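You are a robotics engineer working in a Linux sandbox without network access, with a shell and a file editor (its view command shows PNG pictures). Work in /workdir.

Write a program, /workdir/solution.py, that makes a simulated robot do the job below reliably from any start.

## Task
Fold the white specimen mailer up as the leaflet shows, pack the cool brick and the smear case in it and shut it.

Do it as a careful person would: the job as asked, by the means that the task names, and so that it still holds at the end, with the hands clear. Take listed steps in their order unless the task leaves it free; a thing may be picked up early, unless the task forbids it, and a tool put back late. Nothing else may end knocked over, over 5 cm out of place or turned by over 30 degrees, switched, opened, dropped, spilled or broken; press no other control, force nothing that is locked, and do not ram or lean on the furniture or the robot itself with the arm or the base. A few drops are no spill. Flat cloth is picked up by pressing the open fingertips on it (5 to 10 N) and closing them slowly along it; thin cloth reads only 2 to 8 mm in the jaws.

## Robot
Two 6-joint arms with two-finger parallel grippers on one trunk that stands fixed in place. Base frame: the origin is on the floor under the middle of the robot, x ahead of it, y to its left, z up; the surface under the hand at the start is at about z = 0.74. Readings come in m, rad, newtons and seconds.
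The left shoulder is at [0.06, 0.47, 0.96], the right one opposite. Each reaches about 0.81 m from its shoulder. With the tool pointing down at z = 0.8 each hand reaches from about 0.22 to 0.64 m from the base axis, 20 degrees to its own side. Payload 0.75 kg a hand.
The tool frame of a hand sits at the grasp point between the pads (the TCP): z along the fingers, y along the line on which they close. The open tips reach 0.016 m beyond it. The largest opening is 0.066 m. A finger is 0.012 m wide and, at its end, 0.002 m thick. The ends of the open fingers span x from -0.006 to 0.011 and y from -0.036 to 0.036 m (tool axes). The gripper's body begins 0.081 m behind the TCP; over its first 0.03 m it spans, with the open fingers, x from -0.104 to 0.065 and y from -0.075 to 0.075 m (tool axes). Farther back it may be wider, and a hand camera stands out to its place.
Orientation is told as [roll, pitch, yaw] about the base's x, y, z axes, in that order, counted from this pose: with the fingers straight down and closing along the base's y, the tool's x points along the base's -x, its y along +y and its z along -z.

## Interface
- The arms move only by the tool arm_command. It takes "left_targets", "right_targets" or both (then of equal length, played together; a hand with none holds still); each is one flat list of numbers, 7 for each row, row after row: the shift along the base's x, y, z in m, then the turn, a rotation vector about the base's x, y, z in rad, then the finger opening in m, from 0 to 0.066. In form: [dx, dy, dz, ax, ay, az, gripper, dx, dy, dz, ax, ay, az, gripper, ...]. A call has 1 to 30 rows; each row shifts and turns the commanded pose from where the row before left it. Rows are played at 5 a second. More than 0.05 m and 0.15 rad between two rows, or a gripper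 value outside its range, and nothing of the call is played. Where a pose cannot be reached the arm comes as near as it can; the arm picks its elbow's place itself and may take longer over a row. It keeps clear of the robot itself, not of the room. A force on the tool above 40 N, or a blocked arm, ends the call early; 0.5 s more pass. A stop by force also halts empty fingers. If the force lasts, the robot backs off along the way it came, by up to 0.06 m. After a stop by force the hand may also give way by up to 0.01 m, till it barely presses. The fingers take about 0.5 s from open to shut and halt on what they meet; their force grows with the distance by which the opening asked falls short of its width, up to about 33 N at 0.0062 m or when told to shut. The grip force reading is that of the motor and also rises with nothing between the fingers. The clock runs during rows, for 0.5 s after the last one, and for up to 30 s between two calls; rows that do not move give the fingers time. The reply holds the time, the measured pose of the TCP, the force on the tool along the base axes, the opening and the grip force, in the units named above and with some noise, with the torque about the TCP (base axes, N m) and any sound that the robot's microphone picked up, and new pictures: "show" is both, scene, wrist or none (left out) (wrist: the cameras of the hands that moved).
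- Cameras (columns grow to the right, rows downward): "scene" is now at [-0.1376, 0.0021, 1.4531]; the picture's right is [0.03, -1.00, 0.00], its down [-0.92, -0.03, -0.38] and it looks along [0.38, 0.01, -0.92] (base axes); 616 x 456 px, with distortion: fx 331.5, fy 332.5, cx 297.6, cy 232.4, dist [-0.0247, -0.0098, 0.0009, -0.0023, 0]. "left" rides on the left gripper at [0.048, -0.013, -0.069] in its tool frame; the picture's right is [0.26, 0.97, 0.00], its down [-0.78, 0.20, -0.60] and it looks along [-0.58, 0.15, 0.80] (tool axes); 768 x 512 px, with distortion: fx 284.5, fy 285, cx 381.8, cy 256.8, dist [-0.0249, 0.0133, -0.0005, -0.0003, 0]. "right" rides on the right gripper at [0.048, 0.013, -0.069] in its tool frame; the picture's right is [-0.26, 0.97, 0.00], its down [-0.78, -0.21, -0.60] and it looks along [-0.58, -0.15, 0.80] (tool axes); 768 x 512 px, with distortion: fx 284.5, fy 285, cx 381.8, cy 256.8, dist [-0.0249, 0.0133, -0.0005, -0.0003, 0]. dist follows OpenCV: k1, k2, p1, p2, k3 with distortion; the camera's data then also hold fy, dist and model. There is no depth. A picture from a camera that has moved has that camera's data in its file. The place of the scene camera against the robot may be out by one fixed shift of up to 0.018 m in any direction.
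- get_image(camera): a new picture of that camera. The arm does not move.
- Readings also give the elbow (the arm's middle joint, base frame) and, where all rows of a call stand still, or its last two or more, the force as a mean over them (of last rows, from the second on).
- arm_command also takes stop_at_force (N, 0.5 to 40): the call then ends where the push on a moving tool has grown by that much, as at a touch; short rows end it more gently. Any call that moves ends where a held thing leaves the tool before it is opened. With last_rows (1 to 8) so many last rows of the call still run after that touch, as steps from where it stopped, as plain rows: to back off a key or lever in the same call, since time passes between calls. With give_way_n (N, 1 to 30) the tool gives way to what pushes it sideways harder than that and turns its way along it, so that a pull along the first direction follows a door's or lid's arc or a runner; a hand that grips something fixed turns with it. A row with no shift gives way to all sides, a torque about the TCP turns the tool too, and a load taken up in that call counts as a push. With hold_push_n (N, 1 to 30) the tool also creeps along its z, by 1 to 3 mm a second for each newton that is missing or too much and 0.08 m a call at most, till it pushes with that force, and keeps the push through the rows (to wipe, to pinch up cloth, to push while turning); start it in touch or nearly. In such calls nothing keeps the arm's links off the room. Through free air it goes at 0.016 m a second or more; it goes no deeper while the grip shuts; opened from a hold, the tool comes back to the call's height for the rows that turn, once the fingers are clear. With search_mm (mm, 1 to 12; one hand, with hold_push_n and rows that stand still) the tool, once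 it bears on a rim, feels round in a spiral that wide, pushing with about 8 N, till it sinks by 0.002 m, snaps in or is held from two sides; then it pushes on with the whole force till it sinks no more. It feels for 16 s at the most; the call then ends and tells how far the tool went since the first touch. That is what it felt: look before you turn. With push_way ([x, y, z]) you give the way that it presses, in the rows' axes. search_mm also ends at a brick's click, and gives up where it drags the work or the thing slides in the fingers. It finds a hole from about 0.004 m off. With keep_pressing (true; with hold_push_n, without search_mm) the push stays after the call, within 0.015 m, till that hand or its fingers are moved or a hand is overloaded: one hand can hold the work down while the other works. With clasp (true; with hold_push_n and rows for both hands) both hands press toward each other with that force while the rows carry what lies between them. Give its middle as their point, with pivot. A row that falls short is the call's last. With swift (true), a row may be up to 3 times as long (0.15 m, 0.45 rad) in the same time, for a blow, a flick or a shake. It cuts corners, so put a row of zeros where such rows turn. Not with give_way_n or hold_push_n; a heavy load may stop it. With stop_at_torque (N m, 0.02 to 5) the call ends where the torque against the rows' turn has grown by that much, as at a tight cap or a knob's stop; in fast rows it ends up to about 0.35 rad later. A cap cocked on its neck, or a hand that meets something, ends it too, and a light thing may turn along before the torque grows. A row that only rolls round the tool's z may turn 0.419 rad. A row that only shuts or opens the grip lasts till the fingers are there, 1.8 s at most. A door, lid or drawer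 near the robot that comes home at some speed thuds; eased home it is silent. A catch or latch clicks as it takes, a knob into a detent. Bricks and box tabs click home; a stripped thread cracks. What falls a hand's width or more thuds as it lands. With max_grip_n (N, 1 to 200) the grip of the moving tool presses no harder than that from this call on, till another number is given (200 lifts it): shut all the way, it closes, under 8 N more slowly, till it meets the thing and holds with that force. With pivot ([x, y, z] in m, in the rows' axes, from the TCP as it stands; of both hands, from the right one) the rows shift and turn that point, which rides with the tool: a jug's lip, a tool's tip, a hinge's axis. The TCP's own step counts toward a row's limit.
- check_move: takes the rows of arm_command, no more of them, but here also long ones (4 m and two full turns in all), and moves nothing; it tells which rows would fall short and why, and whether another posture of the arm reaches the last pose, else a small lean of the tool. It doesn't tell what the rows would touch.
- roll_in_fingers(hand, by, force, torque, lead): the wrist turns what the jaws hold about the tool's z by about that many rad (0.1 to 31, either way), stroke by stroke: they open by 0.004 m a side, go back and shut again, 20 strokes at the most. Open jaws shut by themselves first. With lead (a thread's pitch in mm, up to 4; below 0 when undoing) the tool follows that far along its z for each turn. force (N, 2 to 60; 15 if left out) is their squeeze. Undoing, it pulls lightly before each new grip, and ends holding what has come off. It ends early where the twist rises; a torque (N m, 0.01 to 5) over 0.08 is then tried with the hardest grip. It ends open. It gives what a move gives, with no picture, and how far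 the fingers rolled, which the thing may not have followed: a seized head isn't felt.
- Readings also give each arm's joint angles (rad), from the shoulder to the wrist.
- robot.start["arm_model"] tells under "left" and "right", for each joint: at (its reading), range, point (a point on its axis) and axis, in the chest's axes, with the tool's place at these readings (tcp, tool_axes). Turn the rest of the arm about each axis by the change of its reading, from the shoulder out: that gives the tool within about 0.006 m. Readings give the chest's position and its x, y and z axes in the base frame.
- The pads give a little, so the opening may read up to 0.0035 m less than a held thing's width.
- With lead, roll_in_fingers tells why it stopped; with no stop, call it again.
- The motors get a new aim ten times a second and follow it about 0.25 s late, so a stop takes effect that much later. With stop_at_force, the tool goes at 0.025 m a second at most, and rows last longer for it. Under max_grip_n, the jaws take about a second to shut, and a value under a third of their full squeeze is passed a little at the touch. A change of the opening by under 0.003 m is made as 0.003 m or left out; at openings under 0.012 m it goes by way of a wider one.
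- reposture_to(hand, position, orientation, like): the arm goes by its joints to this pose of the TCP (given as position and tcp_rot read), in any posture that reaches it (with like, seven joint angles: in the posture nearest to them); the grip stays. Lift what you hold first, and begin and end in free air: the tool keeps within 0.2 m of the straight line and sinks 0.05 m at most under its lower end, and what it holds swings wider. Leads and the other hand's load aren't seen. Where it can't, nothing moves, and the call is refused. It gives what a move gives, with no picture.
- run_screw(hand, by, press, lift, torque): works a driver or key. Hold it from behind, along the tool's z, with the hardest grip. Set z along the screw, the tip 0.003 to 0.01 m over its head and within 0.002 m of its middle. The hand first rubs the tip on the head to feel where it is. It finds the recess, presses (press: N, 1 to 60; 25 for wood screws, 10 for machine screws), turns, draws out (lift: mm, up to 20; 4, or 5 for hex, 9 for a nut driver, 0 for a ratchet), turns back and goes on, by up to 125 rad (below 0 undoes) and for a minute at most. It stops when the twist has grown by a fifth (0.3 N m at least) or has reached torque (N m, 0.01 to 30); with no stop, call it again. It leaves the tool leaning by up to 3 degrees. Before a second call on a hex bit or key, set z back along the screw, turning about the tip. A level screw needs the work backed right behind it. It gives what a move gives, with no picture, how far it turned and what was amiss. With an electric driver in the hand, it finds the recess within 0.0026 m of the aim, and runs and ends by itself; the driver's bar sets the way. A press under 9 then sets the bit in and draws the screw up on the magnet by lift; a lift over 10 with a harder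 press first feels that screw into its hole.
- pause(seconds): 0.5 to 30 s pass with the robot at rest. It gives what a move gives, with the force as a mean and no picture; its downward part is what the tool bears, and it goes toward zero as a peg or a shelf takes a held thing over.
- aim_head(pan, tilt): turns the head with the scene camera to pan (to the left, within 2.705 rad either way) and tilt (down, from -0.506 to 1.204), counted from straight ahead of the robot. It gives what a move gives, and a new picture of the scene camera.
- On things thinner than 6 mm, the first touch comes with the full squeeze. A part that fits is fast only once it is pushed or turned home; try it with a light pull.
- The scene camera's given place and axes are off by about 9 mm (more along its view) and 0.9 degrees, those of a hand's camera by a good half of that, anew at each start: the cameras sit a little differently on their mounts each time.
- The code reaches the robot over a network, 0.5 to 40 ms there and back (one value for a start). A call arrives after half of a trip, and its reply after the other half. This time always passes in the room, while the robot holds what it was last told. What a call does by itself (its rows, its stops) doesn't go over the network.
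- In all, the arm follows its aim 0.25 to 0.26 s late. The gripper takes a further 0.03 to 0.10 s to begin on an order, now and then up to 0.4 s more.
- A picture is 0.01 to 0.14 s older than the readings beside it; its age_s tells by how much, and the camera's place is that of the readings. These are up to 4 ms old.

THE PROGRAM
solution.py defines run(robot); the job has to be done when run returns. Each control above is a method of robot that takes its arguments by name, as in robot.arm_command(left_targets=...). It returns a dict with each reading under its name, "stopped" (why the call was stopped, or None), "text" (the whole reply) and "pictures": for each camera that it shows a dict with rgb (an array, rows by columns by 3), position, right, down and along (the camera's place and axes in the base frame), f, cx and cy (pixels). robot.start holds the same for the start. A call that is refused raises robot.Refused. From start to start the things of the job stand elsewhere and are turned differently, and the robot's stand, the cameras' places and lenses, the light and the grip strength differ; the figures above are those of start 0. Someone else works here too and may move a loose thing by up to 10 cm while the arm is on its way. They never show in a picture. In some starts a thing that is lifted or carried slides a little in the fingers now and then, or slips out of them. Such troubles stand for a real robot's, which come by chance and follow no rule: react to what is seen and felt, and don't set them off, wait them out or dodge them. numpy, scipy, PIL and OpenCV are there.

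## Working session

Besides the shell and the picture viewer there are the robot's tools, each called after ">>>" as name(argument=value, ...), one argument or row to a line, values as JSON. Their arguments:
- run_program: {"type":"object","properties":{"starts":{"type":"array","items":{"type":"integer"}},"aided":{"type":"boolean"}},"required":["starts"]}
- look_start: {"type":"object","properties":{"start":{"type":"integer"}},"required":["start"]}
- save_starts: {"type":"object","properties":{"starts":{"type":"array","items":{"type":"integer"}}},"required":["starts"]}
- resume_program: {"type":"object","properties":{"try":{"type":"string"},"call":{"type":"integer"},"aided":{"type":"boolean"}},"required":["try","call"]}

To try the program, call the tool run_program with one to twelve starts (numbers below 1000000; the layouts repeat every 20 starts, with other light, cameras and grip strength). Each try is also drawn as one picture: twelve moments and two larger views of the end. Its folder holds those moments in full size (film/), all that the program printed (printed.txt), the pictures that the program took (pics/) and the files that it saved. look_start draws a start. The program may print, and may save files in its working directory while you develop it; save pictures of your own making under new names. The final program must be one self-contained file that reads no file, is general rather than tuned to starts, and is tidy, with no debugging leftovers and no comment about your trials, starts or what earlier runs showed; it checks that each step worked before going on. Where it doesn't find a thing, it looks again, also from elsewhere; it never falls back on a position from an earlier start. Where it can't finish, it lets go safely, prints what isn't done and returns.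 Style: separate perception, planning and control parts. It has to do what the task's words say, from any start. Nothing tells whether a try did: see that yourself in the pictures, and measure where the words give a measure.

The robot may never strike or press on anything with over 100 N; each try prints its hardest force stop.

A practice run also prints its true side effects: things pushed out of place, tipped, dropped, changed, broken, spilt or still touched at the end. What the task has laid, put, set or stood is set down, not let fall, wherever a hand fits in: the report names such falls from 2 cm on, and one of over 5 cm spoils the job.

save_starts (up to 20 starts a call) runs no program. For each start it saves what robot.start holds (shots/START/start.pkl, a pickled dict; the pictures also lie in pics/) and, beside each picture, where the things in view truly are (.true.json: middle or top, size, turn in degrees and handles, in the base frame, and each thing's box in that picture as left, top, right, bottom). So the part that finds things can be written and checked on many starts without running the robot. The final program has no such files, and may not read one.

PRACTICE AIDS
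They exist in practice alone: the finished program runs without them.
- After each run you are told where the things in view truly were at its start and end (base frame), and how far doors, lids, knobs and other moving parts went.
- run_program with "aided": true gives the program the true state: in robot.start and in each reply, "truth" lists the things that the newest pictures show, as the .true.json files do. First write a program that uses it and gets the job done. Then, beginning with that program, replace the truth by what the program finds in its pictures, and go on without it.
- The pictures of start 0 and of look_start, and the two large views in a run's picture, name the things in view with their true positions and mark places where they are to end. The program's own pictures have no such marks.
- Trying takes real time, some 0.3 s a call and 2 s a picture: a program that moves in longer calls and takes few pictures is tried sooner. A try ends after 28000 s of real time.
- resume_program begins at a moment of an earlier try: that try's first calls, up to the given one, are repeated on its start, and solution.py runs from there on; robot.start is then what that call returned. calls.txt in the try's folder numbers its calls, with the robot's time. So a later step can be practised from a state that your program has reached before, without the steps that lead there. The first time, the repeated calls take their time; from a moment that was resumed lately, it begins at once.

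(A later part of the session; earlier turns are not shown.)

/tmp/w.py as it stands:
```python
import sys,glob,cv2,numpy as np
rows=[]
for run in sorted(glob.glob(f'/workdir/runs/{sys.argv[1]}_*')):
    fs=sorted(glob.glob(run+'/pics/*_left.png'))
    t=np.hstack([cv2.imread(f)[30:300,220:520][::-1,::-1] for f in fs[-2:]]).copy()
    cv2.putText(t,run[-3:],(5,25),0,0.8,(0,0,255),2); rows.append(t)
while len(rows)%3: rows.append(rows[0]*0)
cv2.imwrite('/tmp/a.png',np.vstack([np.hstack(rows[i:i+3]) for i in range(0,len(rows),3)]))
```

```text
truly, at the end (base frame, m): white specimen mailer middle [0.395, -0.004, 0.741], turned -90.0 degrees; white specimen mailer right wall top middle [0.395, -0.099, 0.799], turned to 91.1 degrees (shut 90.0, open 0.0); white specimen mailer left wall top middle [0.395, 0.092, 0.799], turned to 91.5 degrees (shut 90.0, open 0.0); white specimen mailer right outer wall middle [0.395, -0.102, 0.771], turned to 89.5 degrees (shut 90.0, open 0.0); white specimen mailer right inner wall middle [0.395, -0.095, 0.771], turned to 88.2 degrees (shut 90.0, open 0.0); white specimen mailer left front ear middle [0.363, 0.092, 0.77], turned to 89.5 degrees (shut 90.0, open 0.0); white specimen mailer right lid wing middle [0.396, -0.089, 0.776], turned to 92.8 degrees (shut 90.0, open 0.0); white specimen mailer left outer wall middle [0.395, 0.095, 0.771], turned to 89.5 degrees (shut 90.0, open 0.0); white specimen mailer left inner wall middle [0.395, 0.088, 0.771], turned to 87.8 degrees (shut 90.0, open 0.0); white specimen mailer left lid wing middle [0.395, 0.082, 0.776], turned to 93.4 degrees (shut 90.0, open 0.0)
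truly, parts that move: white specimen mailer right inner wall turns from 90 (shut) to 0 (open) degrees: 0 at the start, 0 to 109.7 on the way, 88.2 at the end; white specimen mailer right wall top turns from 90 (shut) to 0 (open) degrees: 0 at the start, 0 to 98.1 on the way, 91.1 at the end; white specimen mailer right outer wall turns from 90 (shut) to 0 (open) degrees: -0 at the start, -0 to 90.5 on the way, 89.5 at the end; white specimen mailer left outer wall turns from 90 (shut) to 0 (open) degrees: -0 at the start, -2.7 to 90.5 on the way, 89.5 at the end; white specimen mailer left back ear turns from 90 (shut) to 0 (open) degrees: 0 at the start, -52.5 to 153.7 on the way, 89.5 at the end; white specimen mailer left wall top turns from 90 (shut) to 0 (open) degrees: 0 at the start, -0.4 to 100.4 on the way, 91.5 at the end; white specimen mailer right back ear turns from 90 (shut) to 0 (open) degrees: 0 at the start, -52.5 to 154.1 on the way, 89.5 at the end; white specimen mailer left inner wall turns from 90 (shut) to 0 (open) degrees: 0 at the start, 0 to 106.7 on the way, 87.8 at the end
Setback while trying to pack the cool brick: the cool brick is not in the jaws
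The mailer is folded, packed and shut.

start 718: the program ran to its end; ended at 1395 s after 600 calls; force stops 0; side effects: none; picture: runs/141_start718/film.png
truly, at the start (base frame, m): white specimen mailer middle [0.352, 0.012, 0.741], turned -95.0 degrees; cool brick middle [0.354, 0.312, 0.748], turned -92.0 degrees; white specimen mailer inside top [0.356, 0.012, 0.743], turned -95.0 degrees; smear case middle [0.352, -0.381, 0.748], turned -63.0 degrees; white specimen mailer right wall top middle [0.338, -0.147, 0.741], turned to 0.0 degrees (shut 90.0, open 0.0); white specimen mailer right outer wall middle [0.341, -0.115, 0.741], turned to -0.0 degrees (shut 90.0, open 0.0); white specimen mailer right inner wall middle [0.335, -0.179, 0.741], turned to 0.0 degrees (shut 90.0, open 0.0); white specimen mailer right front ear middle [0.258, -0.099, 0.741], turned to -0.0 degrees (shut 90.0, open 0.0); white specimen mailer left outer wall middle [0.364, 0.139, 0.741], turned to -0.0 degrees (shut 90.0, open 0.0); white specimen mailer left wall top middle [0.367, 0.172, 0.741], turned to 0.0 degrees (shut 90.0, open 0.0); white specimen mailer left front ear middle [0.279, 0.139, 0.741], turned to -0.0 degrees (shut 90.0, open 0.0); white specimen mailer right back ear middle [0.426, -0.114, 0.741], turned to 0.0 degrees (shut 90.0, open 0.0); white specimen mailer left inner wall middle [0.37, 0.203, 0.741], turned to 0.0 degrees (shut 90.0, open 0.0); white specimen mailer left back ear middle [0.447, 0.124, 0.741], turned to 0.0 degrees (shut 90.0, open 0.0); white specimen mailer front wall middle [0.268, 0.02, 0.741], turned to 0.0 degrees (shut 90.0, open 0.0); white specimen mailer back wall middle [0.438, 0.005, 0.741],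 turned to -0.0 degrees (shut 90.0, open 0.0)
truly, at the end (base frame, m): white specimen mailer middle [0.397, -0.003, 0.741], turned -91.0 degrees; white specimen mailer right wall top middle [0.396, -0.098, 0.799], turned to 92.8 degrees (shut 90.0, open 0.0); white specimen mailer left wall top middle [0.399, 0.092, 0.799], turned to 91.5 degrees (shut 90.0, open 0.0); white specimen mailer left front ear middle [0.367, 0.092, 0.769], turned to 89.5 degrees (shut 90.0, open 0.0); white specimen mailer right outer wall middle [0.396, -0.102, 0.771], turned to 89.5 degrees (shut 90.0, open 0.0); white specimen mailer left outer wall middle [0.399, 0.095, 0.771], turned to 89.5 degrees (shut 90.0, open 0.0); white specimen mailer right inner wall middle [0.396, -0.095, 0.771], turned to 86.5 degrees (shut 90.0, open 0.0); white specimen mailer left inner wall middle [0.399, 0.088, 0.771], turned to 87.8 degrees (shut 90.0, open 0.0); white specimen mailer right lid wing middle [0.397, -0.089, 0.776], turned to 92.4 degrees (shut 90.0, open 0.0); white specimen mailer left lid wing middle [0.399, 0.083, 0.776], turned to 92.8 degrees (shut 90.0, open 0.0)
truly, parts that move: white specimen mailer right wall top turns from 90 (shut) to 0 (open) degrees: 0 at the start, 0 to 100.4 on the way, 92.8 at the end; white specimen mailer right outer wall turns from 90 (shut) to 0 (open) degrees: -0 at the start, -0 to 90.5 on the way, 89.5 at the end; white specimen mailer right inner wall turns from 90 (shut) to 0 (open) degrees: 0 at the start, 0 to 110.4 on the way, 86.5 at the end; white specimen mailer right front ear turns from 90 (shut) to 0 (open) degrees: -0 at the start, -27.7 to 151 on the way, 89.5 at the end; white specimen mailer left outer wall turns from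 90 (shut) to 0 (open) degrees: -0 at the start, -3.3 to 90.5 on the way, 89.5 at the end; white specimen mailer left wall top turns from 90 (shut) to 0 (open) degrees: 0 at the start, -0.4 to 100.4 on the way, 91.5 at the end; white specimen mailer left front ear turns from 90 (shut) to 0 (open) degrees: -0 at the start, -27.7 to 150.3 on the way, 89.5 at the end; white specimen mailer right back ear turns from 90 (shut) to 0 (open) degrees: 0 at the start, -70 to 152.9 on the way, 89.5 at the end
The mailer is folded, packed and shut.

start 719: the program ran to its end; ended at 1456 s after 612 calls; force stops 0; side effects: none; picture: runs/141_start719/film.png
truly, at the start (base frame, m): white specimen mailer middle [0.337, 0.028, 0.741], turned -74.0 degrees; cool brick middle [0.399, 0.341, 0.748], turned -61.0 degrees; white specimen mailer inside top [0.341, 0.03, 0.743], turned -74.0 degrees; smear case middle [0.315, -0.299, 0.748], turned -8.0 degrees; white specimen mailer right front ear middle [0.29, -0.11, 0.741], turned to -0.0 degrees (shut 90.0, open 0.0); white specimen mailer right wall top middle [0.382, -0.125, 0.741], turned to 0.0 degrees (shut 90.0, open 0.0); white specimen mailer right outer wall middle [0.373, -0.094, 0.741], turned to -0.0 degrees (shut 90.0, open 0.0); white specimen mailer right inner wall middle [0.391, -0.156, 0.741], turned to 0.0 degrees (shut 90.0, open 0.0); white specimen mailer right back ear middle [0.451, -0.063, 0.741], turned to 0.0 degrees (shut 90.0, open 0.0); white specimen mailer front wall middle [0.255, 0.005, 0.741], turned to 0.0 degrees (shut 90.0, open 0.0); white specimen mailer left back ear middle [0.384, 0.167, 0.741], turned to 0.0 degrees (shut 90.0, open 0.0); white specimen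 mailer left inner wall middle [0.283, 0.212, 0.741], turned to 0.0 degrees (shut 90.0, open 0.0); white specimen mailer left lid wing middle [0.47, 0.18, 0.741], turned to 0.0 degrees (shut 90.0, open 0.0); white specimen mailer left wall top middle [0.292, 0.182, 0.741], turned to 0.0 degrees (shut 90.0, open 0.0); white specimen mailer left outer wall middle [0.301, 0.151, 0.741], turned to -0.0 degrees (shut 90.0, open 0.0); white specimen mailer back wall middle [0.419, 0.052, 0.741], turned to -0.0 degrees (shut 90.0, open 0.0)
truly, at the end (base frame, m): white specimen mailer middle [0.395, -0.004, 0.741], turned -90.0 degrees; white specimen mailer right wall top middle [0.396, -0.099, 0.799], turned to 92.0 degrees (shut 90.0, open 0.0); white specimen mailer left wall top middle [0.395, 0.091, 0.799], turned to 91.6 degrees (shut 90.0, open 0.0); white specimen mailer right outer wall middle [0.396, -0.103, 0.771], turned to 89.5 degrees (shut 90.0, open 0.0); white specimen mailer left front ear middle [0.363, 0.091, 0.77], turned to 89.5 degrees (shut 90.0, open 0.0); white specimen mailer right inner wall middle [0.396, -0.095, 0.771], turned to 87.3 degrees (shut 90.0, open 0.0); white specimen mailer left outer wall middle [0.395, 0.095, 0.771], turned to 89.5 degrees (shut 90.0, open 0.0); white specimen mailer right lid wing middle [0.396, -0.09, 0.776], turned to 92.5 degrees (shut 90.0, open 0.0); white specimen mailer left inner wall middle [0.395, 0.087, 0.771], turned to 87.7 degrees (shut 90.0, open 0.0); white specimen mailer left lid wing middle [0.395, 0.082, 0.776], turned to 93.0 degrees (shut 90.0, open 0.0)
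truly, parts that move: white specimen mailer right front ear turns from 90 (shut) to 0 (open) degrees: -0 at the start, -26.3 to 151.9 on the way, 89.5 at the end; white specimen mailer right wall top turns from 90 (shut) to 0 (open) degrees: 0 at the start, 0 to 100 on the way, 92 at the end; white specimen mailer right outer wall turns from 90 (shut) to 0 (open) degrees: -0 at the start, -0 to 90.7 on the way, 89.5 at the end; white specimen mailer right inner wall turns from 90 (shut) to 0 (open) degrees: 0 at the start, 0 to 110.3 on the way, 87.3 at the end; white specimen mailer right back ear turns from 90 (shut) to 0 (open) degrees: 0 at the start, -40.8 to 150.1 on the way, 89.5 at the end; white specimen mailer front wall turns from 90 (shut) to 0 (open) degrees: 0 at the start, 0 to 147.7 on the way, 89.1 at the end; white specimen mailer left back ear turns from 90 (shut) to 0 (open) degrees: 0 at the start, -40.8 to 155.2 on the way, 89.5 at the end; white specimen mailer left inner wall turns from 90 (shut) to 0 (open) degrees: 0 at the start, 0 to 107.1 on the way, 87.7 at the end
The mailer is folded, packed and shut.

start 720: the program ran to its end; ended at 1426 s after 598 calls; force stops 0; side effects: none; picture: runs/141_start720/film.png
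truly, at the start (base frame, m): white specimen mailer middle [0.3, -0.054, 0.741], turned -112.0 degrees; cool brick middle [0.323, 0.256, 0.748], turned 3.0 degrees; white specimen mailer inside top [0.304, -0.055, 0.743], turned -112.0 degrees; smear case middle [0.269, -0.364, 0.748], turned 124.0 degrees; white specimen mailer left outer wall middle [0.347, 0.065, 0.741], turned to -0.0 degrees (shut 90.0, open 0.0); white specimen mailer left wall top middle [0.359, 0.095, 0.741], turned to 0.0 degrees (shut 90.0, open 0.0); white specimen mailer left back ear middle [0.423, 0.027, 0.741], turned to 0.0 degrees (shut 90.0, open 0.0); white specimen mailer left inner wall middle [0.371, 0.125, 0.741], turned to 0.0 degrees (shut 90.0, open 0.0); white specimen mailer left front ear middle [0.266, 0.089, 0.741], turned to -0.0 degrees (shut 90.0, open 0.0); white specimen mailer right lid wing middle [0.419, -0.217, 0.741], turned to 0.0 degrees (shut 90.0, open 0.0); white specimen mailer back wall middle [0.38, -0.085, 0.741], turned to -0.0 degrees (shut 90.0, open 0.0); white specimen mailer front wall middle [0.221, -0.022, 0.741], turned to 0.0 degrees (shut 90.0, open 0.0); white specimen mailer left lid wing middle [0.499, -0.016, 0.741], turned to 0.0 degrees (shut 90.0, open 0.0); white specimen mailer right back ear middle [0.334, -0.196, 0.741], turned to 0.0 degrees (shut 90.0, open 0.0); white specimen mailer lid middle [0.458, -0.116, 0.741], turned to -0.0 degrees (shut 90.0, open 0.0); white specimen mailer tuck flap middle [0.532, -0.146, 0.741], turned to -0.0 degrees (shut 90.0, open 0.0)
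truly, at the end (base frame, m): white specimen mailer middle [0.392, -0.006, 0.741], turned -90.0 degrees; white specimen mailer inside top [0.396, -0.006, 0.743], turned -90.0 degrees; white specimen mailer right wall top middle [0.392, -0.101, 0.799], turned to 92.1 degrees (shut 90.0, open 0.0); white specimen mailer left wall top middle [0.392, 0.089, 0.799], turned to 93.4 degrees (shut 90.0, open 0.0); white specimen mailer left front ear middle [0.36, 0.089, 0.769], turned to 89.5 degrees (shut 90.0, open 0.0); white specimen mailer right outer wall middle [0.392, -0.105, 0.771], turned to 89.5 degrees (shut 90.0, open 0.0); white specimen mailer left outer wall middle [0.392, 0.093, 0.771], turned to 89.5 degrees (shut 90.0, open 0.0); white specimen mailer right inner wall middle [0.392, -0.097, 0.771], turned to 87.1 degrees (shut 90.0, open 0.0); white specimen mailer left inner wall middle [0.392, 0.085, 0.771], turned to 85.9 degrees (shut 90.0, open 0.0); white specimen mailer right lid wing middle [0.392, -0.092, 0.776], turned to 92.1 degrees (shut 90.0, open 0.0); white specimen mailer left lid wing middle [0.392, 0.08, 0.776], turned to 92.3 degrees (shut 90.0, open 0.0)
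truly, parts that move: white specimen mailer left outer wall turns from 90 (shut) to 0 (open) degrees: -0 at the start, -2.8 to 90.5 on the way, 89.5 at the end; white specimen mailer left wall top turns from 90 (shut) to 0 (open) degrees: 0 at the start, -0.4 to 100.4 on the way, 93.4 at the end; white specimen mailer left back ear turns from 90 (shut) to 0 (open) degrees: 0 at the start, -66.7 to 151.7 on the way, 89.5 at the end; white specimen mailer left inner wall turns from 90 (shut) to 0 (open) degrees: 0 at the start, 0 to 99.4 on the way, 85.9 at the end; white specimen mailer left front ear turns from 90 (shut) to 0 (open) degrees: -0 at the start, -26.3 to 146.3 on the way, 89.5 at the end; white specimen mailer right lid wing turns from 90 (shut) to 0 (open) degrees: 0 at the start, -4.9 to 156.5 on the way, 92.1 at the end; white specimen mailer back wall turns from 90 (shut) to 0 (open) degrees: -0 at the start, -0 to 91.3 on the way, 91.1 at the end; white specimen mailer front wall turns from 90 (shut) to 0 (open) degrees: 0 at the start, 0 to 147.8 on the way, 89.3 at the end
The mailer is folded, packed and shut.

start 721: the program ran to its end; ended at 1462 s after 615 calls; force stops 1, the hardest at 40 N; side effects: none; picture: runs/141_start721/film.png
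truly, at the start (base frame, m): white specimen mailer middle [0.3, 0.05, 0.741], turned -122.0 degrees; cool brick middle [0.316, 0.365, 0.748], turned -10.0 degrees; white specimen mailer inside top [0.304, 0.048, 0.743], turned -122.0 degrees; smear case middle [0.269, -0.205, 0.748], turned 66.0 degrees; white specimen mailer right back ear middle [0.307, -0.096, 0.741], turned to 0.0 degrees (shut 90.0, open 0.0); white specimen mailer right lid wing middle [0.386, -0.133, 0.741], turned to 0.0 degrees (shut 90.0, open 0.0); white specimen mailer back wall middle [0.373, 0.004, 0.741], turned to -0.0 degrees (shut 90.0, open 0.0); white specimen mailer lid middle [0.443, -0.041, 0.741], turned to -0.0 degrees (shut 90.0, open 0.0); white specimen mailer right outer wall middle [0.232, -0.058, 0.741], turned to -0.0 degrees (shut 90.0, open 0.0); white specimen mailer right wall top middle [0.215, -0.085, 0.741], turned to 0.0 degrees (shut 90.0, open 0.0); white specimen mailer right inner wall middle [0.198, -0.112, 0.741], turned to 0.0 degrees (shut 90.0, open 0.0); white specimen mailer tuck flap middle [0.511, -0.084, 0.741], turned to -0.0 degrees (shut 90.0, open 0.0); white specimen mailer left inner wall middle [0.403, 0.212, 0.741], turned to 0.0 degrees (shut 90.0, open 0.0); white specimen mailer left lid wing middle [0.502, 0.05, 0.741], turned to 0.0 degrees (shut 90.0, open 0.0); white specimen mailer left back ear middle [0.436, 0.106, 0.741], turned to 0.0 degrees (shut 90.0, open 0.0); white specimen mailer front wall middle [0.228, 0.096, 0.741], turned to 0.0 degrees (shut 90.0, open 0.0)
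truly, at the end (base frame, m): white specimen mailer middle [0.391, 0.001, 0.741], turned -88.0 degrees; white specimen mailer right wall top middle [0.394, -0.094, 0.799], turned to 91.8 degrees (shut 90.0, open 0.0); white specimen mailer left wall top middle [0.388, 0.096, 0.799], turned to 92.7 degrees (shut 90.0, open 0.0); white specimen mailer right outer wall middle [0.394, -0.097, 0.771], turned to 89.5 degrees (shut 90.0, open 0.0); white specimen mailer left front ear middle [0.356, 0.095, 0.77], turned to 89.5 degrees (shut 90.0, open 0.0); white specimen mailer left outer wall middle [0.388, 0.1, 0.771], turned to 89.5 degrees (shut 90.0, open 0.0); white specimen mailer right inner wall middle [0.393, -0.09, 0.771], turned to 87.5 degrees (shut 90.0, open 0.0); white specimen mailer right lid wing middle [0.394, -0.084, 0.776], turned to 93.5 degrees (shut 90.0, open 0.0); white specimen mailer left inner wall middle [0.388, 0.093, 0.771], turned to 86.6 degrees (shut 90.0, open 0.0); white specimen mailer left lid wing middle [0.388, 0.087, 0.776], turned to 94.0 degrees (shut 90.0, open 0.0)
truly, parts that move: white specimen mailer right back ear turns from 90 (shut) to 0 (open) degrees: 0 at the start, -52.8 to 152 on the way, 89.5 at the end; white specimen mailer right lid wing turns from 90 (shut) to 0 (open) degrees: 0 at the start, -5.2 to 159.1 on the way, 93.5 at the end; white specimen mailer back wall turns from 90 (shut) to 0 (open) degrees: -0 at the start, -0 to 91.3 on the way, 91.3 at the end; white specimen mailer lid turns from 90 (shut) to 0 (open) degrees: -0 at the start, -54.3 to 91.1 on the way, 91.1 at the end; white specimen mailer right outer wall turns from 90 (shut) to 0 (open) degrees: -0 at the start, -0 to 90.4 on the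 way, 89.5 at the end; white specimen mailer right wall top turns from 90 (shut) to 0 (open) degrees: 0 at the start, 0 to 100.1 on the way, 91.8 at the end; white specimen mailer right inner wall turns from 90 (shut) to 0 (open) degrees: 0 at the start, 0 to 109.7 on the way, 87.5 at the end; white specimen mailer tuck flap turns from 90 (shut) to 0 (open) degrees: -0 at the start, -0 to 117.7 on the way, 88.4 at the end
The mailer is folded, packed and shut.
```

```bash
cd /workdir; python3 /tmp/w.py 141; for d in runs/141_*; do echo "== $d"; cat $d/printed.txt; done
```

```text
== runs/141_start712
The mailer is folded, packed and shut.
== runs/141_start713
The mailer is folded, packed and shut.
== runs/141_start714
The mailer is folded, packed and shut.
== runs/141_start715
The mailer is folded, packed and shut.
== runs/141_start716
The mailer is folded, packed and shut.
== runs/141_start717
Setback while trying to pack the cool brick: the cool brick is not in the jaws
The mailer is folded, packed and shut.
== runs/141_start718
The mailer is folded, packed and shut.
== runs/141_start719
The mailer is folded, packed and shut.
== runs/141_start720
The mailer is folded, packed and shut.
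== runs/141_start721
The mailer is folded, packed and shut.
```

View /tmp/a.png

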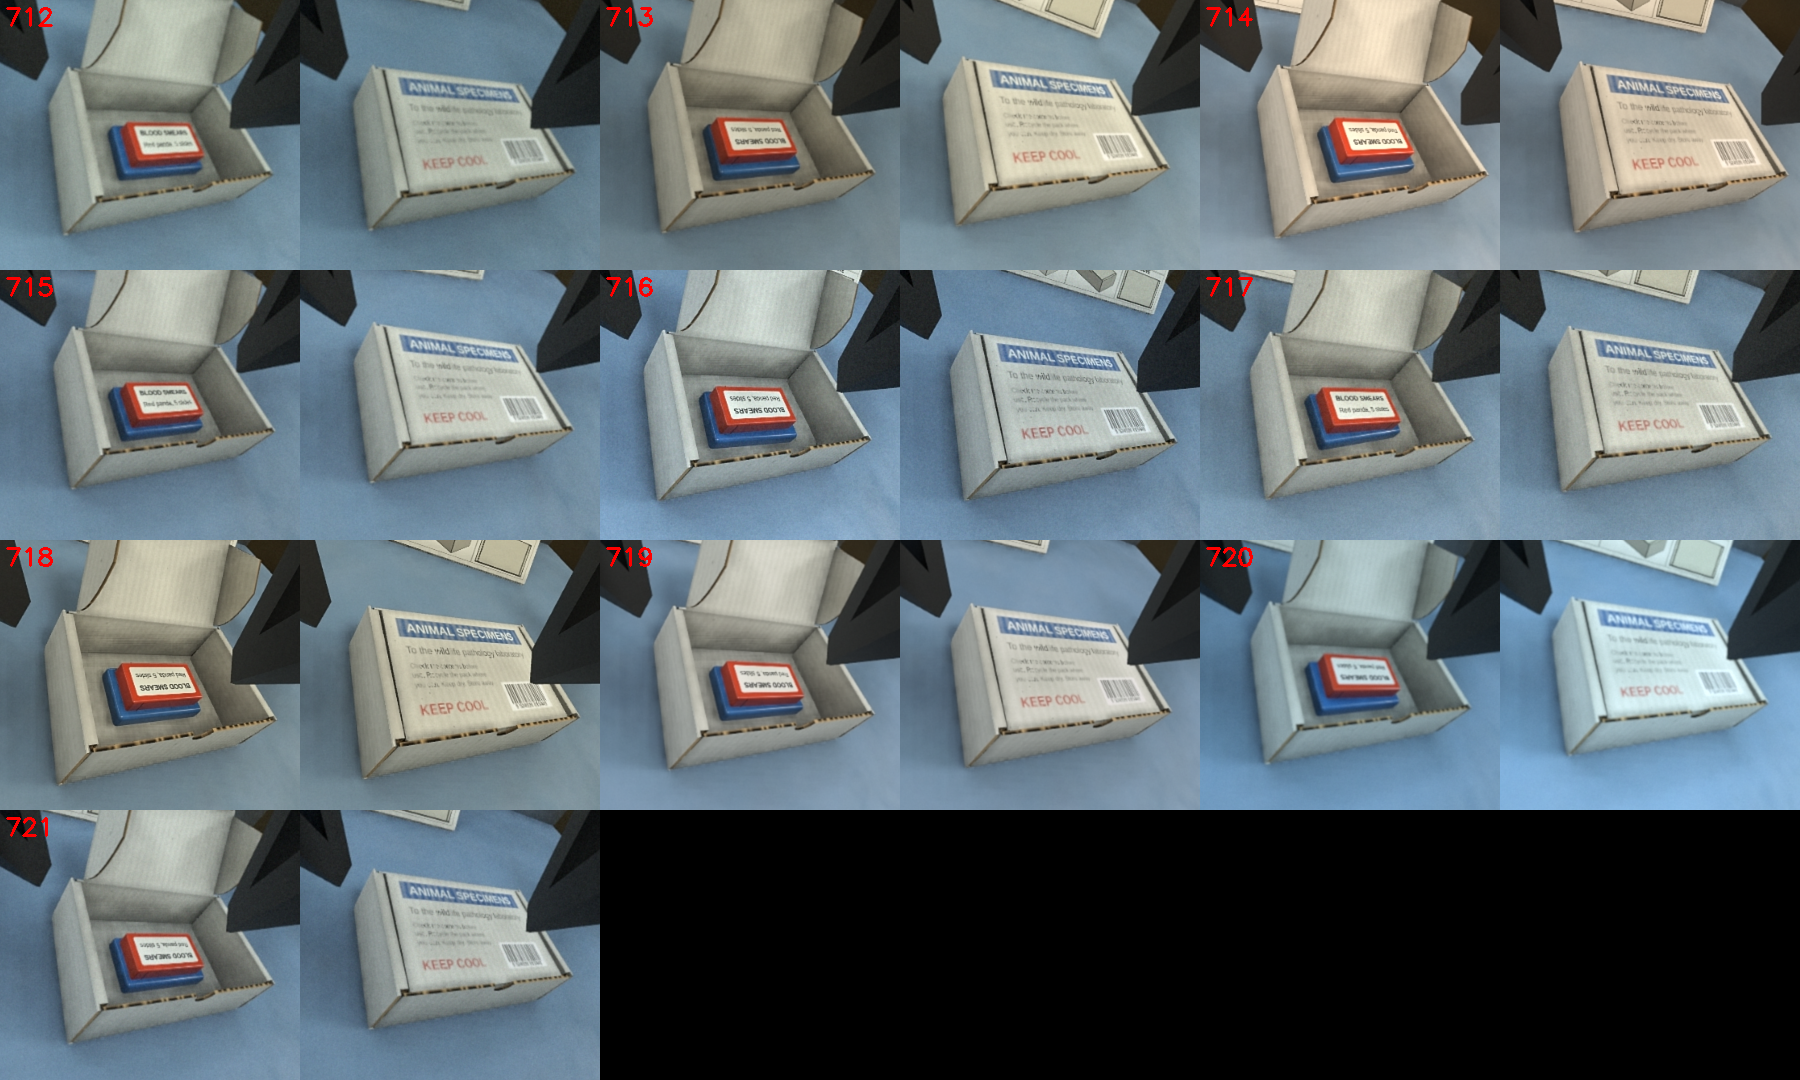

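View /workdir/runs/141_start717/film.png

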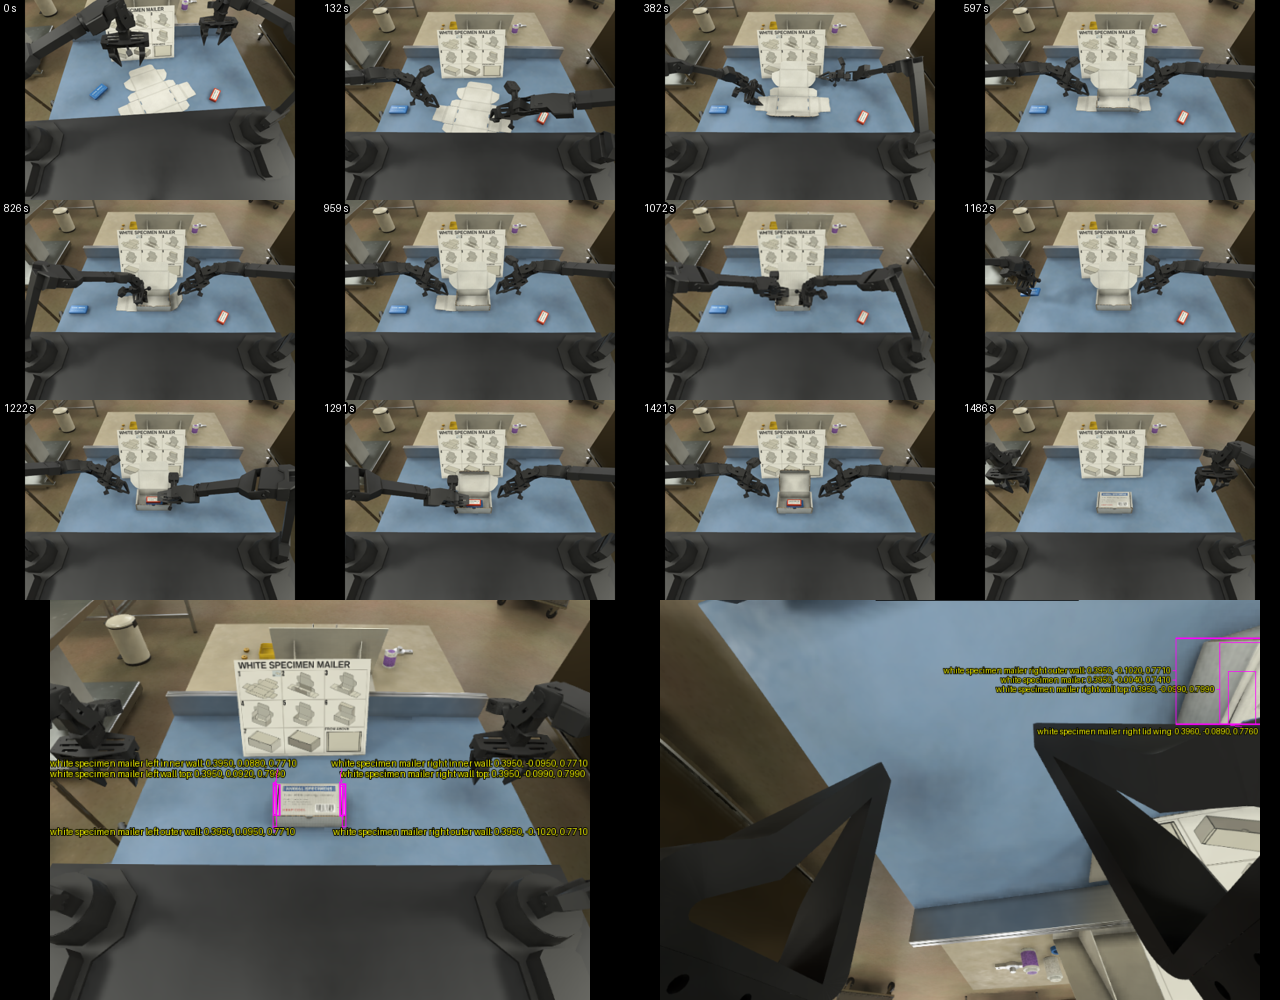

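```bash
cd /workdir; cp solution.py snaps/solution_141.py; grep -nEi "truth|open\(|imwrite|pickle|\.save|debug|TODO|trial|\bstart [0-9]|earlier run|print\(" solution.py; python3 -m pyflakes solution.py 2>&1 | head; grep -n "^# [A-Z]" solution.py; grep -n "stop\|force" runs/141_start721/calls.txt | head
```

```text
2378:                print(f"Setback while trying to {aim}: {setback}")
2459:        print("The mailer is folded, packed and shut.")
2461:        print(f"Not done: could not {aim}, nor what comes after it.")
python3.13: No module named pyflakes
14:# Geometry: frames, the arms, the hands and the mailer
372:# Perception
955:# Control
1191:# Planning
1454:# Basic skills
1796:# The folds
2359:# The job
```

>>> run_program(
  starts=[722,723,724,725,726,727,728,729,730,731],
)

```text
start 722: the program ran to its end; ended at 1464 s after 609 calls; force stops 0; side effects: none; picture: runs/142_start722/film.png
truly, at the start (base frame, m): white specimen mailer middle [0.336, -0.038, 0.741], turned -115.0 degrees; cool brick middle [0.499, 0.292, 0.748], turned -20.0 degrees; white specimen mailer inside top [0.339, -0.04, 0.743], turned -115.0 degrees; smear case middle [0.372, -0.388, 0.748], turned -65.0 degrees; white specimen mailer left inner wall middle [0.417, 0.135, 0.741], turned to 0.0 degrees (shut 90.0, open 0.0); white specimen mailer left wall top middle [0.403, 0.106, 0.741], turned to 0.0 degrees (shut 90.0, open 0.0); white specimen mailer left outer wall middle [0.389, 0.077, 0.741], turned to -0.0 degrees (shut 90.0, open 0.0); white specimen mailer left front ear middle [0.31, 0.106, 0.741], turned to -0.0 degrees (shut 90.0, open 0.0); white specimen mailer left back ear middle [0.462, 0.035, 0.741], turned to 0.0 degrees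 (shut 90.0, open 0.0); white specimen mailer front wall middle [0.258, -0.002, 0.741], turned to 0.0 degrees (shut 90.0, open 0.0); white specimen mailer left lid wing middle [0.536, -0.012, 0.741], turned to 0.0 degrees (shut 90.0, open 0.0); white specimen mailer back wall middle [0.413, -0.075, 0.741], turned to -0.0 degrees (shut 90.0, open 0.0); white specimen mailer right outer wall middle [0.282, -0.154, 0.741], turned to -0.0 degrees (shut 90.0, open 0.0); white specimen mailer right back ear middle [0.361, -0.183, 0.741], turned to 0.0 degrees (shut 90.0, open 0.0); white specimen mailer right wall top middle [0.268, -0.183, 0.741], turned to 0.0 degrees (shut 90.0, open 0.0); white specimen mailer right inner wall middle [0.255, -0.212, 0.741], turned to 0.0 degrees (shut 90.0, open 0.0)
truly, at the end (base frame, m): white specimen mailer middle [0.403, 0.003, 0.741], turned -89.0 degrees; white specimen mailer left wall top middle [0.402, 0.098, 0.799], turned to 92.3 degrees (shut 90.0, open 0.0); white specimen mailer right wall top middle [0.405, -0.093, 0.799], turned to 90.6 degrees (shut 90.0, open 0.0); white specimen mailer left front ear middle [0.37, 0.097, 0.77], turned to 89.5 degrees (shut 90.0, open 0.0); white specimen mailer left outer wall middle [0.402, 0.101, 0.771], turned to 89.5 degrees (shut 90.0, open 0.0); white specimen mailer right outer wall middle [0.405, -0.096, 0.771], turned to 89.5 degrees (shut 90.0, open 0.0); white specimen mailer left inner wall middle [0.402, 0.094, 0.771], turned to 87.0 degrees (shut 90.0, open 0.0); white specimen mailer left lid wing middle [0.402, 0.088, 0.776], turned to 93.3 degrees (shut 90.0, open 0.0); white specimen mailer right inner wall middle [0.405, -0.089, 0.771], turned to 88.7 degrees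 (shut 90.0, open 0.0); white specimen mailer right lid wing middle [0.405, -0.083, 0.776], turned to 93.4 degrees (shut 90.0, open 0.0)
truly, parts that move: white specimen mailer left inner wall turns from 90 (shut) to 0 (open) degrees: 0 at the start, 0 to 99 on the way, 87 at the end; white specimen mailer left wall top turns from 90 (shut) to 0 (open) degrees: 0 at the start, -0.4 to 100.3 on the way, 92.3 at the end; white specimen mailer left outer wall turns from 90 (shut) to 0 (open) degrees: -0 at the start, -2.8 to 90.5 on the way, 89.5 at the end; white specimen mailer left front ear turns from 90 (shut) to 0 (open) degrees: -0 at the start, -26.2 to 154.2 on the way, 89.5 at the end; white specimen mailer left back ear turns from 90 (shut) to 0 (open) degrees: 0 at the start, -46 to 152.5 on the way, 89.5 at the end; white specimen mailer front wall turns from 90 (shut) to 0 (open) degrees: 0 at the start, 0 to 147.7 on the way, 89.1 at the end; white specimen mailer left lid wing turns from 90 (shut) to 0 (open) degrees: 0 at the start, -0.1 to 158.7 on the way, 93.3 at the end; white specimen mailer back wall turns from 90 (shut) to 0 (open) degrees: -0 at the start, -0 to 91.3 on the way, 91.3 at the end
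The mailer is folded, packed and shut.

start 723: the program ran to its end; ended at 1476 s after 613 calls; force stops 0; side effects: none; picture: runs/142_start723/film.png
truly, at the start (base frame, m): white specimen mailer middle [0.325, -0.107, 0.741], turned -93.0 degrees; cool brick middle [0.267, 0.186, 0.748], turned -101.0 degrees; white specimen mailer inside top [0.329, -0.107, 0.743], turned -93.0 degrees; smear case middle [0.313, -0.568, 0.748], turned 140.0 degrees; white specimen mailer right inner wall middle [0.313, -0.299, 0.741], turned to 0.0 degrees (shut 90.0, open 0.0); white specimen mailer right wall top middle [0.315, -0.267, 0.741], turned to 0.0 degrees (shut 90.0, open 0.0); white specimen mailer right back ear middle [0.402, -0.232, 0.741], turned to 0.0 degrees (shut 90.0, open 0.0); white specimen mailer left outer wall middle [0.333, 0.02, 0.741], turned to -0.0 degrees (shut 90.0, open 0.0); white specimen mailer left front ear middle [0.248, 0.017, 0.741], turned to -0.0 degrees (shut 90.0, open 0.0); white specimen mailer left wall top middle [0.335, 0.052, 0.741], turned to 0.0 degrees (shut 90.0, open 0.0); white specimen mailer right lid wing middle [0.489, -0.226, 0.741], turned to 0.0 degrees (shut 90.0, open 0.0); white specimen mailer right outer wall middle [0.317, -0.235, 0.741], turned to -0.0 degrees (shut 90.0, open 0.0); white specimen mailer left inner wall middle [0.337, 0.084, 0.741], turned to 0.0 degrees (shut 90.0, open 0.0); white specimen mailer front wall middle [0.24, -0.102, 0.741], turned to 0.0 degrees (shut 90.0, open 0.0); white specimen mailer left back ear middle [0.416, 0.007, 0.741], turned to 0.0 degrees (shut 90.0, open 0.0); white specimen mailer back wall middle [0.411, -0.112, 0.741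], turned to -0.0 degrees (shut 90.0, open 0.0)
truly, at the end (base frame, m): white specimen mailer middle [0.395, -0.009, 0.741], turned -89.0 degrees; white specimen mailer right wall top middle [0.396, -0.104, 0.799], turned to 91.0 degrees (shut 90.0, open 0.0); white specimen mailer left wall top middle [0.395, 0.086, 0.799], turned to 91.8 degrees (shut 90.0, open 0.0); white specimen mailer right outer wall middle [0.396, -0.107, 0.771], turned to 89.5 degrees (shut 90.0, open 0.0); white specimen mailer left front ear middle [0.362, 0.086, 0.77], turned to 89.5 degrees (shut 90.0, open 0.0); white specimen mailer left outer wall middle [0.394, 0.09, 0.771], turned to 89.5 degrees (shut 90.0, open 0.0); white specimen mailer right inner wall middle [0.396, -0.1, 0.771], turned to 88.3 degrees (shut 90.0, open 0.0); white specimen mailer right lid wing middle [0.396, -0.095, 0.776], turned to 91.8 degrees (shut 90.0, open 0.0); white specimen mailer left inner wall middle [0.395, 0.083, 0.771], turned to 87.5 degrees (shut 90.0, open 0.0); white specimen mailer left lid wing middle [0.395, 0.078, 0.776], turned to 91.2 degrees (shut 90.0, open 0.0)
truly, parts that move: white specimen mailer right inner wall turns from 90 (shut) to 0 (open) degrees: 0 at the start, 0 to 109.6 on the way, 88.3 at the end; white specimen mailer right wall top turns from 90 (shut) to 0 (open) degrees: 0 at the start, 0 to 98.3 on the way, 91 at the end; white specimen mailer right back ear turns from 90 (shut) to 0 (open) degrees: 0 at the start, -59.1 to 153.4 on the way, 89.5 at the end; white specimen mailer left outer wall turns from 90 (shut) to 0 (open) degrees: -0 at the start, -1.4 to 90.5 on the way, 89.5 at the end; white specimen mailer left front ear turns from 90 (shut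) to 0 (open) degrees: -0 at the start, -26.3 to 147.7 on the way, 89.5 at the end; white specimen mailer left wall top turns from 90 (shut) to 0 (open) degrees: 0 at the start, -0.4 to 100.4 on the way, 91.8 at the end; white specimen mailer right lid wing turns from 90 (shut) to 0 (open) degrees: 0 at the start, -4.2 to 156 on the way, 91.8 at the end; white specimen mailer right outer wall turns from 90 (shut) to 0 (open) degrees: -0 at the start, -0 to 91.4 on the way, 89.5 at the end
The mailer is folded, packed and shut.

start 724: the program ran to its end; ended at 1570 s after 670 calls; force stops 0; side effects: none; picture: runs/142_start724/film.png
truly, at the start (base frame, m): white specimen mailer middle [0.327, 0.024, 0.741], turned -105.0 degrees; cool brick middle [0.434, 0.419, 0.748], turned -84.0 degrees; white specimen mailer inside top [0.33, 0.023, 0.743], turned -105.0 degrees; smear case middle [0.369, -0.388, 0.748], turned 101.0 degrees; white specimen mailer left outer wall middle [0.361, 0.147, 0.741], turned to -0.0 degrees (shut 90.0, open 0.0); white specimen mailer left wall top middle [0.369, 0.178, 0.741], turned to 0.0 degrees (shut 90.0, open 0.0); white specimen mailer left front ear middle [0.277, 0.162, 0.741], turned to -0.0 degrees (shut 90.0, open 0.0); white specimen mailer right outer wall middle [0.293, -0.099, 0.741], turned to -0.0 degrees (shut 90.0, open 0.0); white specimen mailer right back ear middle [0.376, -0.114, 0.741], turned to 0.0 degrees (shut 90.0, open 0.0); white specimen mailer right wall top middle [0.284, -0.13, 0.741], turned to 0.0 degrees (shut 90.0, open 0.0); white specimen mailer left inner wall middle [0.378, 0.209, 0.741], turned to 0.0 degrees (shut 90.0, open 0.0); white specimen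 mailer right inner wall middle [0.275, -0.16, 0.741], turned to 0.0 degrees (shut 90.0, open 0.0); white specimen mailer left back ear middle [0.44, 0.117, 0.741], turned to 0.0 degrees (shut 90.0, open 0.0); white specimen mailer front wall middle [0.244, 0.047, 0.741], turned to 0.0 degrees (shut 90.0, open 0.0); white specimen mailer right front ear middle [0.213, -0.069, 0.741], turned to -0.0 degrees (shut 90.0, open 0.0); white specimen mailer right lid wing middle [0.462, -0.126, 0.741], turned to 0.0 degrees (shut 90.0, open 0.0)
truly, at the end (base frame, m): white specimen mailer middle [0.395, -0.01, 0.741], turned -90.0 degrees; white specimen mailer right wall top middle [0.395, -0.106, 0.799], turned to 91.7 degrees (shut 90.0, open 0.0); white specimen mailer left wall top middle [0.395, 0.085, 0.799], turned to 92.2 degrees (shut 90.0, open 0.0); white specimen mailer right lid wing middle [0.393, -0.097, 0.788], turned to 91.5 degrees (shut 90.0, open 0.0); white specimen mailer right outer wall middle [0.395, -0.109, 0.771], turned to 89.5 degrees (shut 90.0, open 0.0); white specimen mailer right inner wall middle [0.395, -0.102, 0.771], turned to 87.6 degrees (shut 90.0, open 0.0); white specimen mailer left front ear middle [0.363, 0.085, 0.769], turned to 89.5 degrees (shut 90.0, open 0.0); white specimen mailer left lid wing middle [0.393, 0.077, 0.788], turned to 88.6 degrees (shut 90.0, open 0.0); white specimen mailer left outer wall middle [0.395, 0.088, 0.771], turned to 89.5 degrees (shut 90.0, open 0.0); white specimen mailer left inner wall middle [0.395, 0.081, 0.771], turned to 87.1 degrees (shut 90.0, open 0.0); white specimen mailer tuck flap middle [0.342, -0.01, 0.792], turned to 97.4 degrees (shut 90.0, open 0.0); white specimen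 mailer lid middle [0.397, -0.01, 0.809], turned to 80.3 degrees (shut 90.0, open 0.0)
truly, parts that move: white specimen mailer left outer wall turns from 90 (shut) to 0 (open) degrees: -0 at the start, -4.5 to 90.5 on the way, 89.5 at the end; white specimen mailer left wall top turns from 90 (shut) to 0 (open) degrees: 0 at the start, -0.4 to 100.4 on the way, 92.2 at the end; white specimen mailer left front ear turns from 90 (shut) to 0 (open) degrees: -0 at the start, -27.8 to 151.2 on the way, 89.5 at the end; white specimen mailer right outer wall turns from 90 (shut) to 0 (open) degrees: -0 at the start, -0 to 90.5 on the way, 89.5 at the end; white specimen mailer right back ear turns from 90 (shut) to 0 (open) degrees: 0 at the start, -60.6 to 153.5 on the way, 89.5 at the end; white specimen mailer right wall top turns from 90 (shut) to 0 (open) degrees: 0 at the start, 0 to 100.1 on the way, 91.7 at the end; white specimen mailer left inner wall turns from 90 (shut) to 0 (open) degrees: 0 at the start, 0 to 107.9 on the way, 87.1 at the end; white specimen mailer right inner wall turns from 90 (shut) to 0 (open) degrees: 0 at the start, 0 to 110.2 on the way, 87.6 at the end
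The mailer is folded, packed and shut.

start 725: the program ran to its end; ended at 1471 s after 624 calls; force stops 1, the hardest at 40 N; side effects: none; picture: runs/142_start725/film.png
truly, at the start (base frame, m): white specimen mailer middle [0.326, -0.029, 0.741], turned -74.0 degrees; cool brick middle [0.347, 0.246, 0.748], turned -126.0 degrees; white specimen mailer inside top [0.33, -0.028, 0.743], turned -74.0 degrees; smear case middle [0.437, -0.31, 0.748], turned 123.0 degrees; white specimen mailer left back ear middle [0.373, 0.109, 0.741], turned to 0.0 degrees (shut 90.0, open 0.0); white specimen mailer left outer wall middle [0.29, 0.093, 0.741], turned to -0.0 degrees (shut 90.0, open 0.0); white specimen mailer left wall top middle [0.281, 0.124, 0.741], turned to 0.0 degrees (shut 90.0, open 0.0); white specimen mailer left inner wall middle [0.272, 0.155, 0.741], turned to 0.0 degrees (shut 90.0, open 0.0); white specimen mailer back wall middle [0.408, -0.005, 0.741], turned to -0.0 degrees (shut 90.0, open 0.0); white specimen mailer left lid wing middle [0.459, 0.122, 0.741], turned to 0.0 degrees (shut 90.0, open 0.0); white specimen mailer left front ear middle [0.211, 0.062, 0.741], turned to -0.0 degrees (shut 90.0, open 0.0); white specimen mailer lid middle [0.488, 0.018, 0.741], turned to -0.0 degrees (shut 90.0, open 0.0); white specimen mailer front wall middle [0.244, -0.053, 0.741], turned to 0.0 degrees (shut 90.0, open 0.0); white specimen mailer right front ear middle [0.278, -0.168, 0.741], turned to -0.0 degrees (shut 90.0, open 0.0); white specimen mailer right outer wall middle [0.361, -0.152, 0.741], turned to -0.0 degrees (shut 90.0, open 0.0); white specimen mailer right wall top middle [0.37, -0.183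, 0.741], turned to 0.0 degrees (shut 90.0, open 0.0)
truly, at the end (base frame, m): white specimen mailer middle [0.398, -0.002, 0.741], turned -89.0 degrees; white specimen mailer left wall top middle [0.396, 0.093, 0.799], turned to 91.4 degrees (shut 90.0, open 0.0); white specimen mailer right wall top middle [0.399, -0.097, 0.799], turned to 90.9 degrees (shut 90.0, open 0.0); white specimen mailer left front ear middle [0.364, 0.093, 0.77], turned to 89.5 degrees (shut 90.0, open 0.0); white specimen mailer left outer wall middle [0.396, 0.097, 0.771], turned to 89.5 degrees (shut 90.0, open 0.0); white specimen mailer right outer wall middle [0.399, -0.101, 0.771], turned to 89.5 degrees (shut 90.0, open 0.0); white specimen mailer left inner wall middle [0.397, 0.089, 0.771], turned to 87.9 degrees (shut 90.0, open 0.0); white specimen mailer right inner wall middle [0.399, -0.093, 0.771], turned to 88.4 degrees (shut 90.0, open 0.0); white specimen mailer left lid wing middle [0.397, 0.084, 0.776], turned to 92.1 degrees (shut 90.0, open 0.0); white specimen mailer right lid wing middle [0.399, -0.088, 0.776], turned to 92.6 degrees (shut 90.0, open 0.0)
truly, parts that move: white specimen mailer left back ear turns from 90 (shut) to 0 (open) degrees: 0 at the start, -68.9 to 154.6 on the way, 89.5 at the end; white specimen mailer left outer wall turns from 90 (shut) to 0 (open) degrees: -0 at the start, -3.6 to 90.5 on the way, 89.5 at the end; white specimen mailer left wall top turns from 90 (shut) to 0 (open) degrees: 0 at the start, -0.4 to 100.4 on the way, 91.4 at the end; white specimen mailer left inner wall turns from 90 (shut) to 0 (open) degrees: 0 at the start, 0 to 108.7 on the way, 87.9 at the end; white specimen mailer back wall turns from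 90 (shut) to 0 (open) degrees: -0 at the start, -0 to 91.3 on the way, 91.3 at the end; white specimen mailer left lid wing turns from 90 (shut) to 0 (open) degrees: 0 at the start, 0 to 156.4 on the way, 92.1 at the end; white specimen mailer left front ear turns from 90 (shut) to 0 (open) degrees: -0 at the start, -29.8 to 151.3 on the way, 89.5 at the end; white specimen mailer lid turns from 90 (shut) to 0 (open) degrees: -0 at the start, -54.4 to 91.1 on the way, 91.1 at the end
Setback while trying to pack the cool brick: stopped in row 1 (left hand): the force on the tool passed its limit at 40 N (the readings are from after the stop)
The mailer is folded, packed and shut.

start 726: the program ran to its end; ended at 1511 s after 640 calls; force stops 1, the hardest at 40 N; side effects: none; picture: runs/142_start726/film.png
truly, at the start (base frame, m): white specimen mailer middle [0.35, 0.063, 0.741], turned -106.0 degrees; cool brick middle [0.366, 0.44, 0.748], turned -18.0 degrees; white specimen mailer inside top [0.354, 0.062, 0.743], turned -106.0 degrees; smear case middle [0.342, -0.222, 0.748], turned 19.0 degrees; white specimen mailer right outer wall middle [0.315, -0.06, 0.741], turned to -0.0 degrees (shut 90.0, open 0.0); white specimen mailer right back ear middle [0.399, -0.075, 0.741], turned to 0.0 degrees (shut 90.0, open 0.0); white specimen mailer right wall top middle [0.307, -0.091, 0.741], turned to 0.0 degrees (shut 90.0, open 0.0); white specimen mailer right inner wall middle [0.298, -0.121, 0.741], turned to 0.0 degrees (shut 90.0, open 0.0); white specimen mailer right front ear middle [0.237, -0.029, 0.741], turned to -0.0 degrees (shut 90.0, open 0.0); white specimen mailer back wall middle [0.433, 0.04, 0.741],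 turned to -0.0 degrees (shut 90.0, open 0.0); white specimen mailer right lid wing middle [0.485, -0.087, 0.741], turned to 0.0 degrees (shut 90.0, open 0.0); white specimen mailer front wall middle [0.268, 0.086, 0.741], turned to 0.0 degrees (shut 90.0, open 0.0); white specimen mailer left wall top middle [0.394, 0.217, 0.741], turned to 0.0 degrees (shut 90.0, open 0.0); white specimen mailer left outer wall middle [0.385, 0.186, 0.741], turned to -0.0 degrees (shut 90.0, open 0.0); white specimen mailer lid middle [0.513, 0.017, 0.741], turned to -0.0 degrees (shut 90.0, open 0.0); white specimen mailer left front ear middle [0.302, 0.201, 0.741], turned to -0.0 degrees (shut 90.0, open 0.0)
truly, at the end (base frame, m): white specimen mailer middle [0.391, -0.001, 0.741], turned -89.0 degrees; white specimen mailer right wall top middle [0.393, -0.096, 0.799], turned to 90.7 degrees (shut 90.0, open 0.0); white specimen mailer left wall top middle [0.39, 0.094, 0.799], turned to 92.0 degrees (shut 90.0, open 0.0); white specimen mailer right outer wall middle [0.393, -0.099, 0.771], turned to 89.5 degrees (shut 90.0, open 0.0); white specimen mailer left front ear middle [0.358, 0.094, 0.77], turned to 89.5 degrees (shut 90.0, open 0.0); white specimen mailer right inner wall middle [0.393, -0.092, 0.771], turned to 88.6 degrees (shut 90.0, open 0.0); white specimen mailer right lid wing middle [0.393, -0.087, 0.776], turned to 92.0 degrees (shut 90.0, open 0.0); white specimen mailer left outer wall middle [0.39, 0.098, 0.771], turned to 89.5 degrees (shut 90.0, open 0.0); white specimen mailer left inner wall middle [0.39, 0.091, 0.771], turned to 87.3 degrees (shut 90.0, open 0.0); white specimen mailer left lid wing middle [0.39, 0.085, 0.776], turned to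 93.1 degrees (shut 90.0, open 0.0)
truly, parts that move: white specimen mailer right outer wall turns from 90 (shut) to 0 (open) degrees: -0 at the start, -0 to 90.5 on the way, 89.5 at the end; white specimen mailer right back ear turns from 90 (shut) to 0 (open) degrees: 0 at the start, -70.2 to 154 on the way, 89.5 at the end; white specimen mailer right wall top turns from 90 (shut) to 0 (open) degrees: 0 at the start, 0 to 100.1 on the way, 90.7 at the end; white specimen mailer right inner wall turns from 90 (shut) to 0 (open) degrees: 0 at the start, -0.1 to 110.3 on the way, 88.6 at the end; white specimen mailer right front ear turns from 90 (shut) to 0 (open) degrees: -0 at the start, -27.6 to 150.9 on the way, 89.5 at the end; white specimen mailer back wall turns from 90 (shut) to 0 (open) degrees: -0 at the start, -0 to 91.3 on the way, 91.3 at the end; white specimen mailer right lid wing turns from 90 (shut) to 0 (open) degrees: 0 at the start, -5.9 to 156.2 on the way, 92 at the end; white specimen mailer front wall turns from 90 (shut) to 0 (open) degrees: 0 at the start, 0 to 148.2 on the way, 89.1 at the end
Setback while trying to pack the smear case: the smear case is not in the jaws
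The mailer is folded, packed and shut.

start 727: the program ran to its end; ended at 1453 s after 609 calls; force stops 0; side effects: none; picture: runs/142_start727/film.png
truly, at the start (base frame, m): white specimen mailer middle [0.318, -0.129, 0.741], turned -88.0 degrees; cool brick middle [0.271, 0.16, 0.748], turned 122.0 degrees; white specimen mailer inside top [0.322, -0.129, 0.743], turned -88.0 degrees; smear case middle [0.465, -0.397, 0.748], turned 137.0 degrees; white specimen mailer left wall top middle [0.313, 0.03, 0.741], turned to 0.0 degrees (shut 90.0, open 0.0); white specimen mailer left outer wall middle [0.314, -0.002, 0.741], turned to -0.0 degrees (shut 90.0, open 0.0); white specimen mailer left back ear middle [0.398, -0.007, 0.741], turned to 0.0 degrees (shut 90.0, open 0.0); white specimen mailer left inner wall middle [0.312, 0.062, 0.741], turned to 0.0 degrees (shut 90.0, open 0.0); white specimen mailer right inner wall middle [0.323, -0.321, 0.741], turned to 0.0 degrees (shut 90.0, open 0.0); white specimen mailer right back ear middle [0.405, -0.247, 0.741], turned to 0.0 degrees (shut 90.0, open 0.0); white specimen mailer right wall top middle [0.322, -0.289, 0.741], turned to 0.0 degrees (shut 90.0, open 0.0); white specimen mailer right outer wall middle [0.321, -0.257, 0.741], turned to -0.0 degrees (shut 90.0, open 0.0); white specimen mailer left front ear middle [0.23, -0.012, 0.741], turned to -0.0 degrees (shut 90.0, open 0.0); white specimen mailer right lid wing middle [0.491, -0.232, 0.741], turned to 0.0 degrees (shut 90.0, open 0.0); white specimen mailer left lid wing middle [0.485, -0.016, 0.741], turned to 0.0 degrees (shut 90.0, open 0.0); white specimen mailer back wall middle [0.403, -0.127, 0.741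], turned to -0.0 degrees (shut 90.0, open 0.0)
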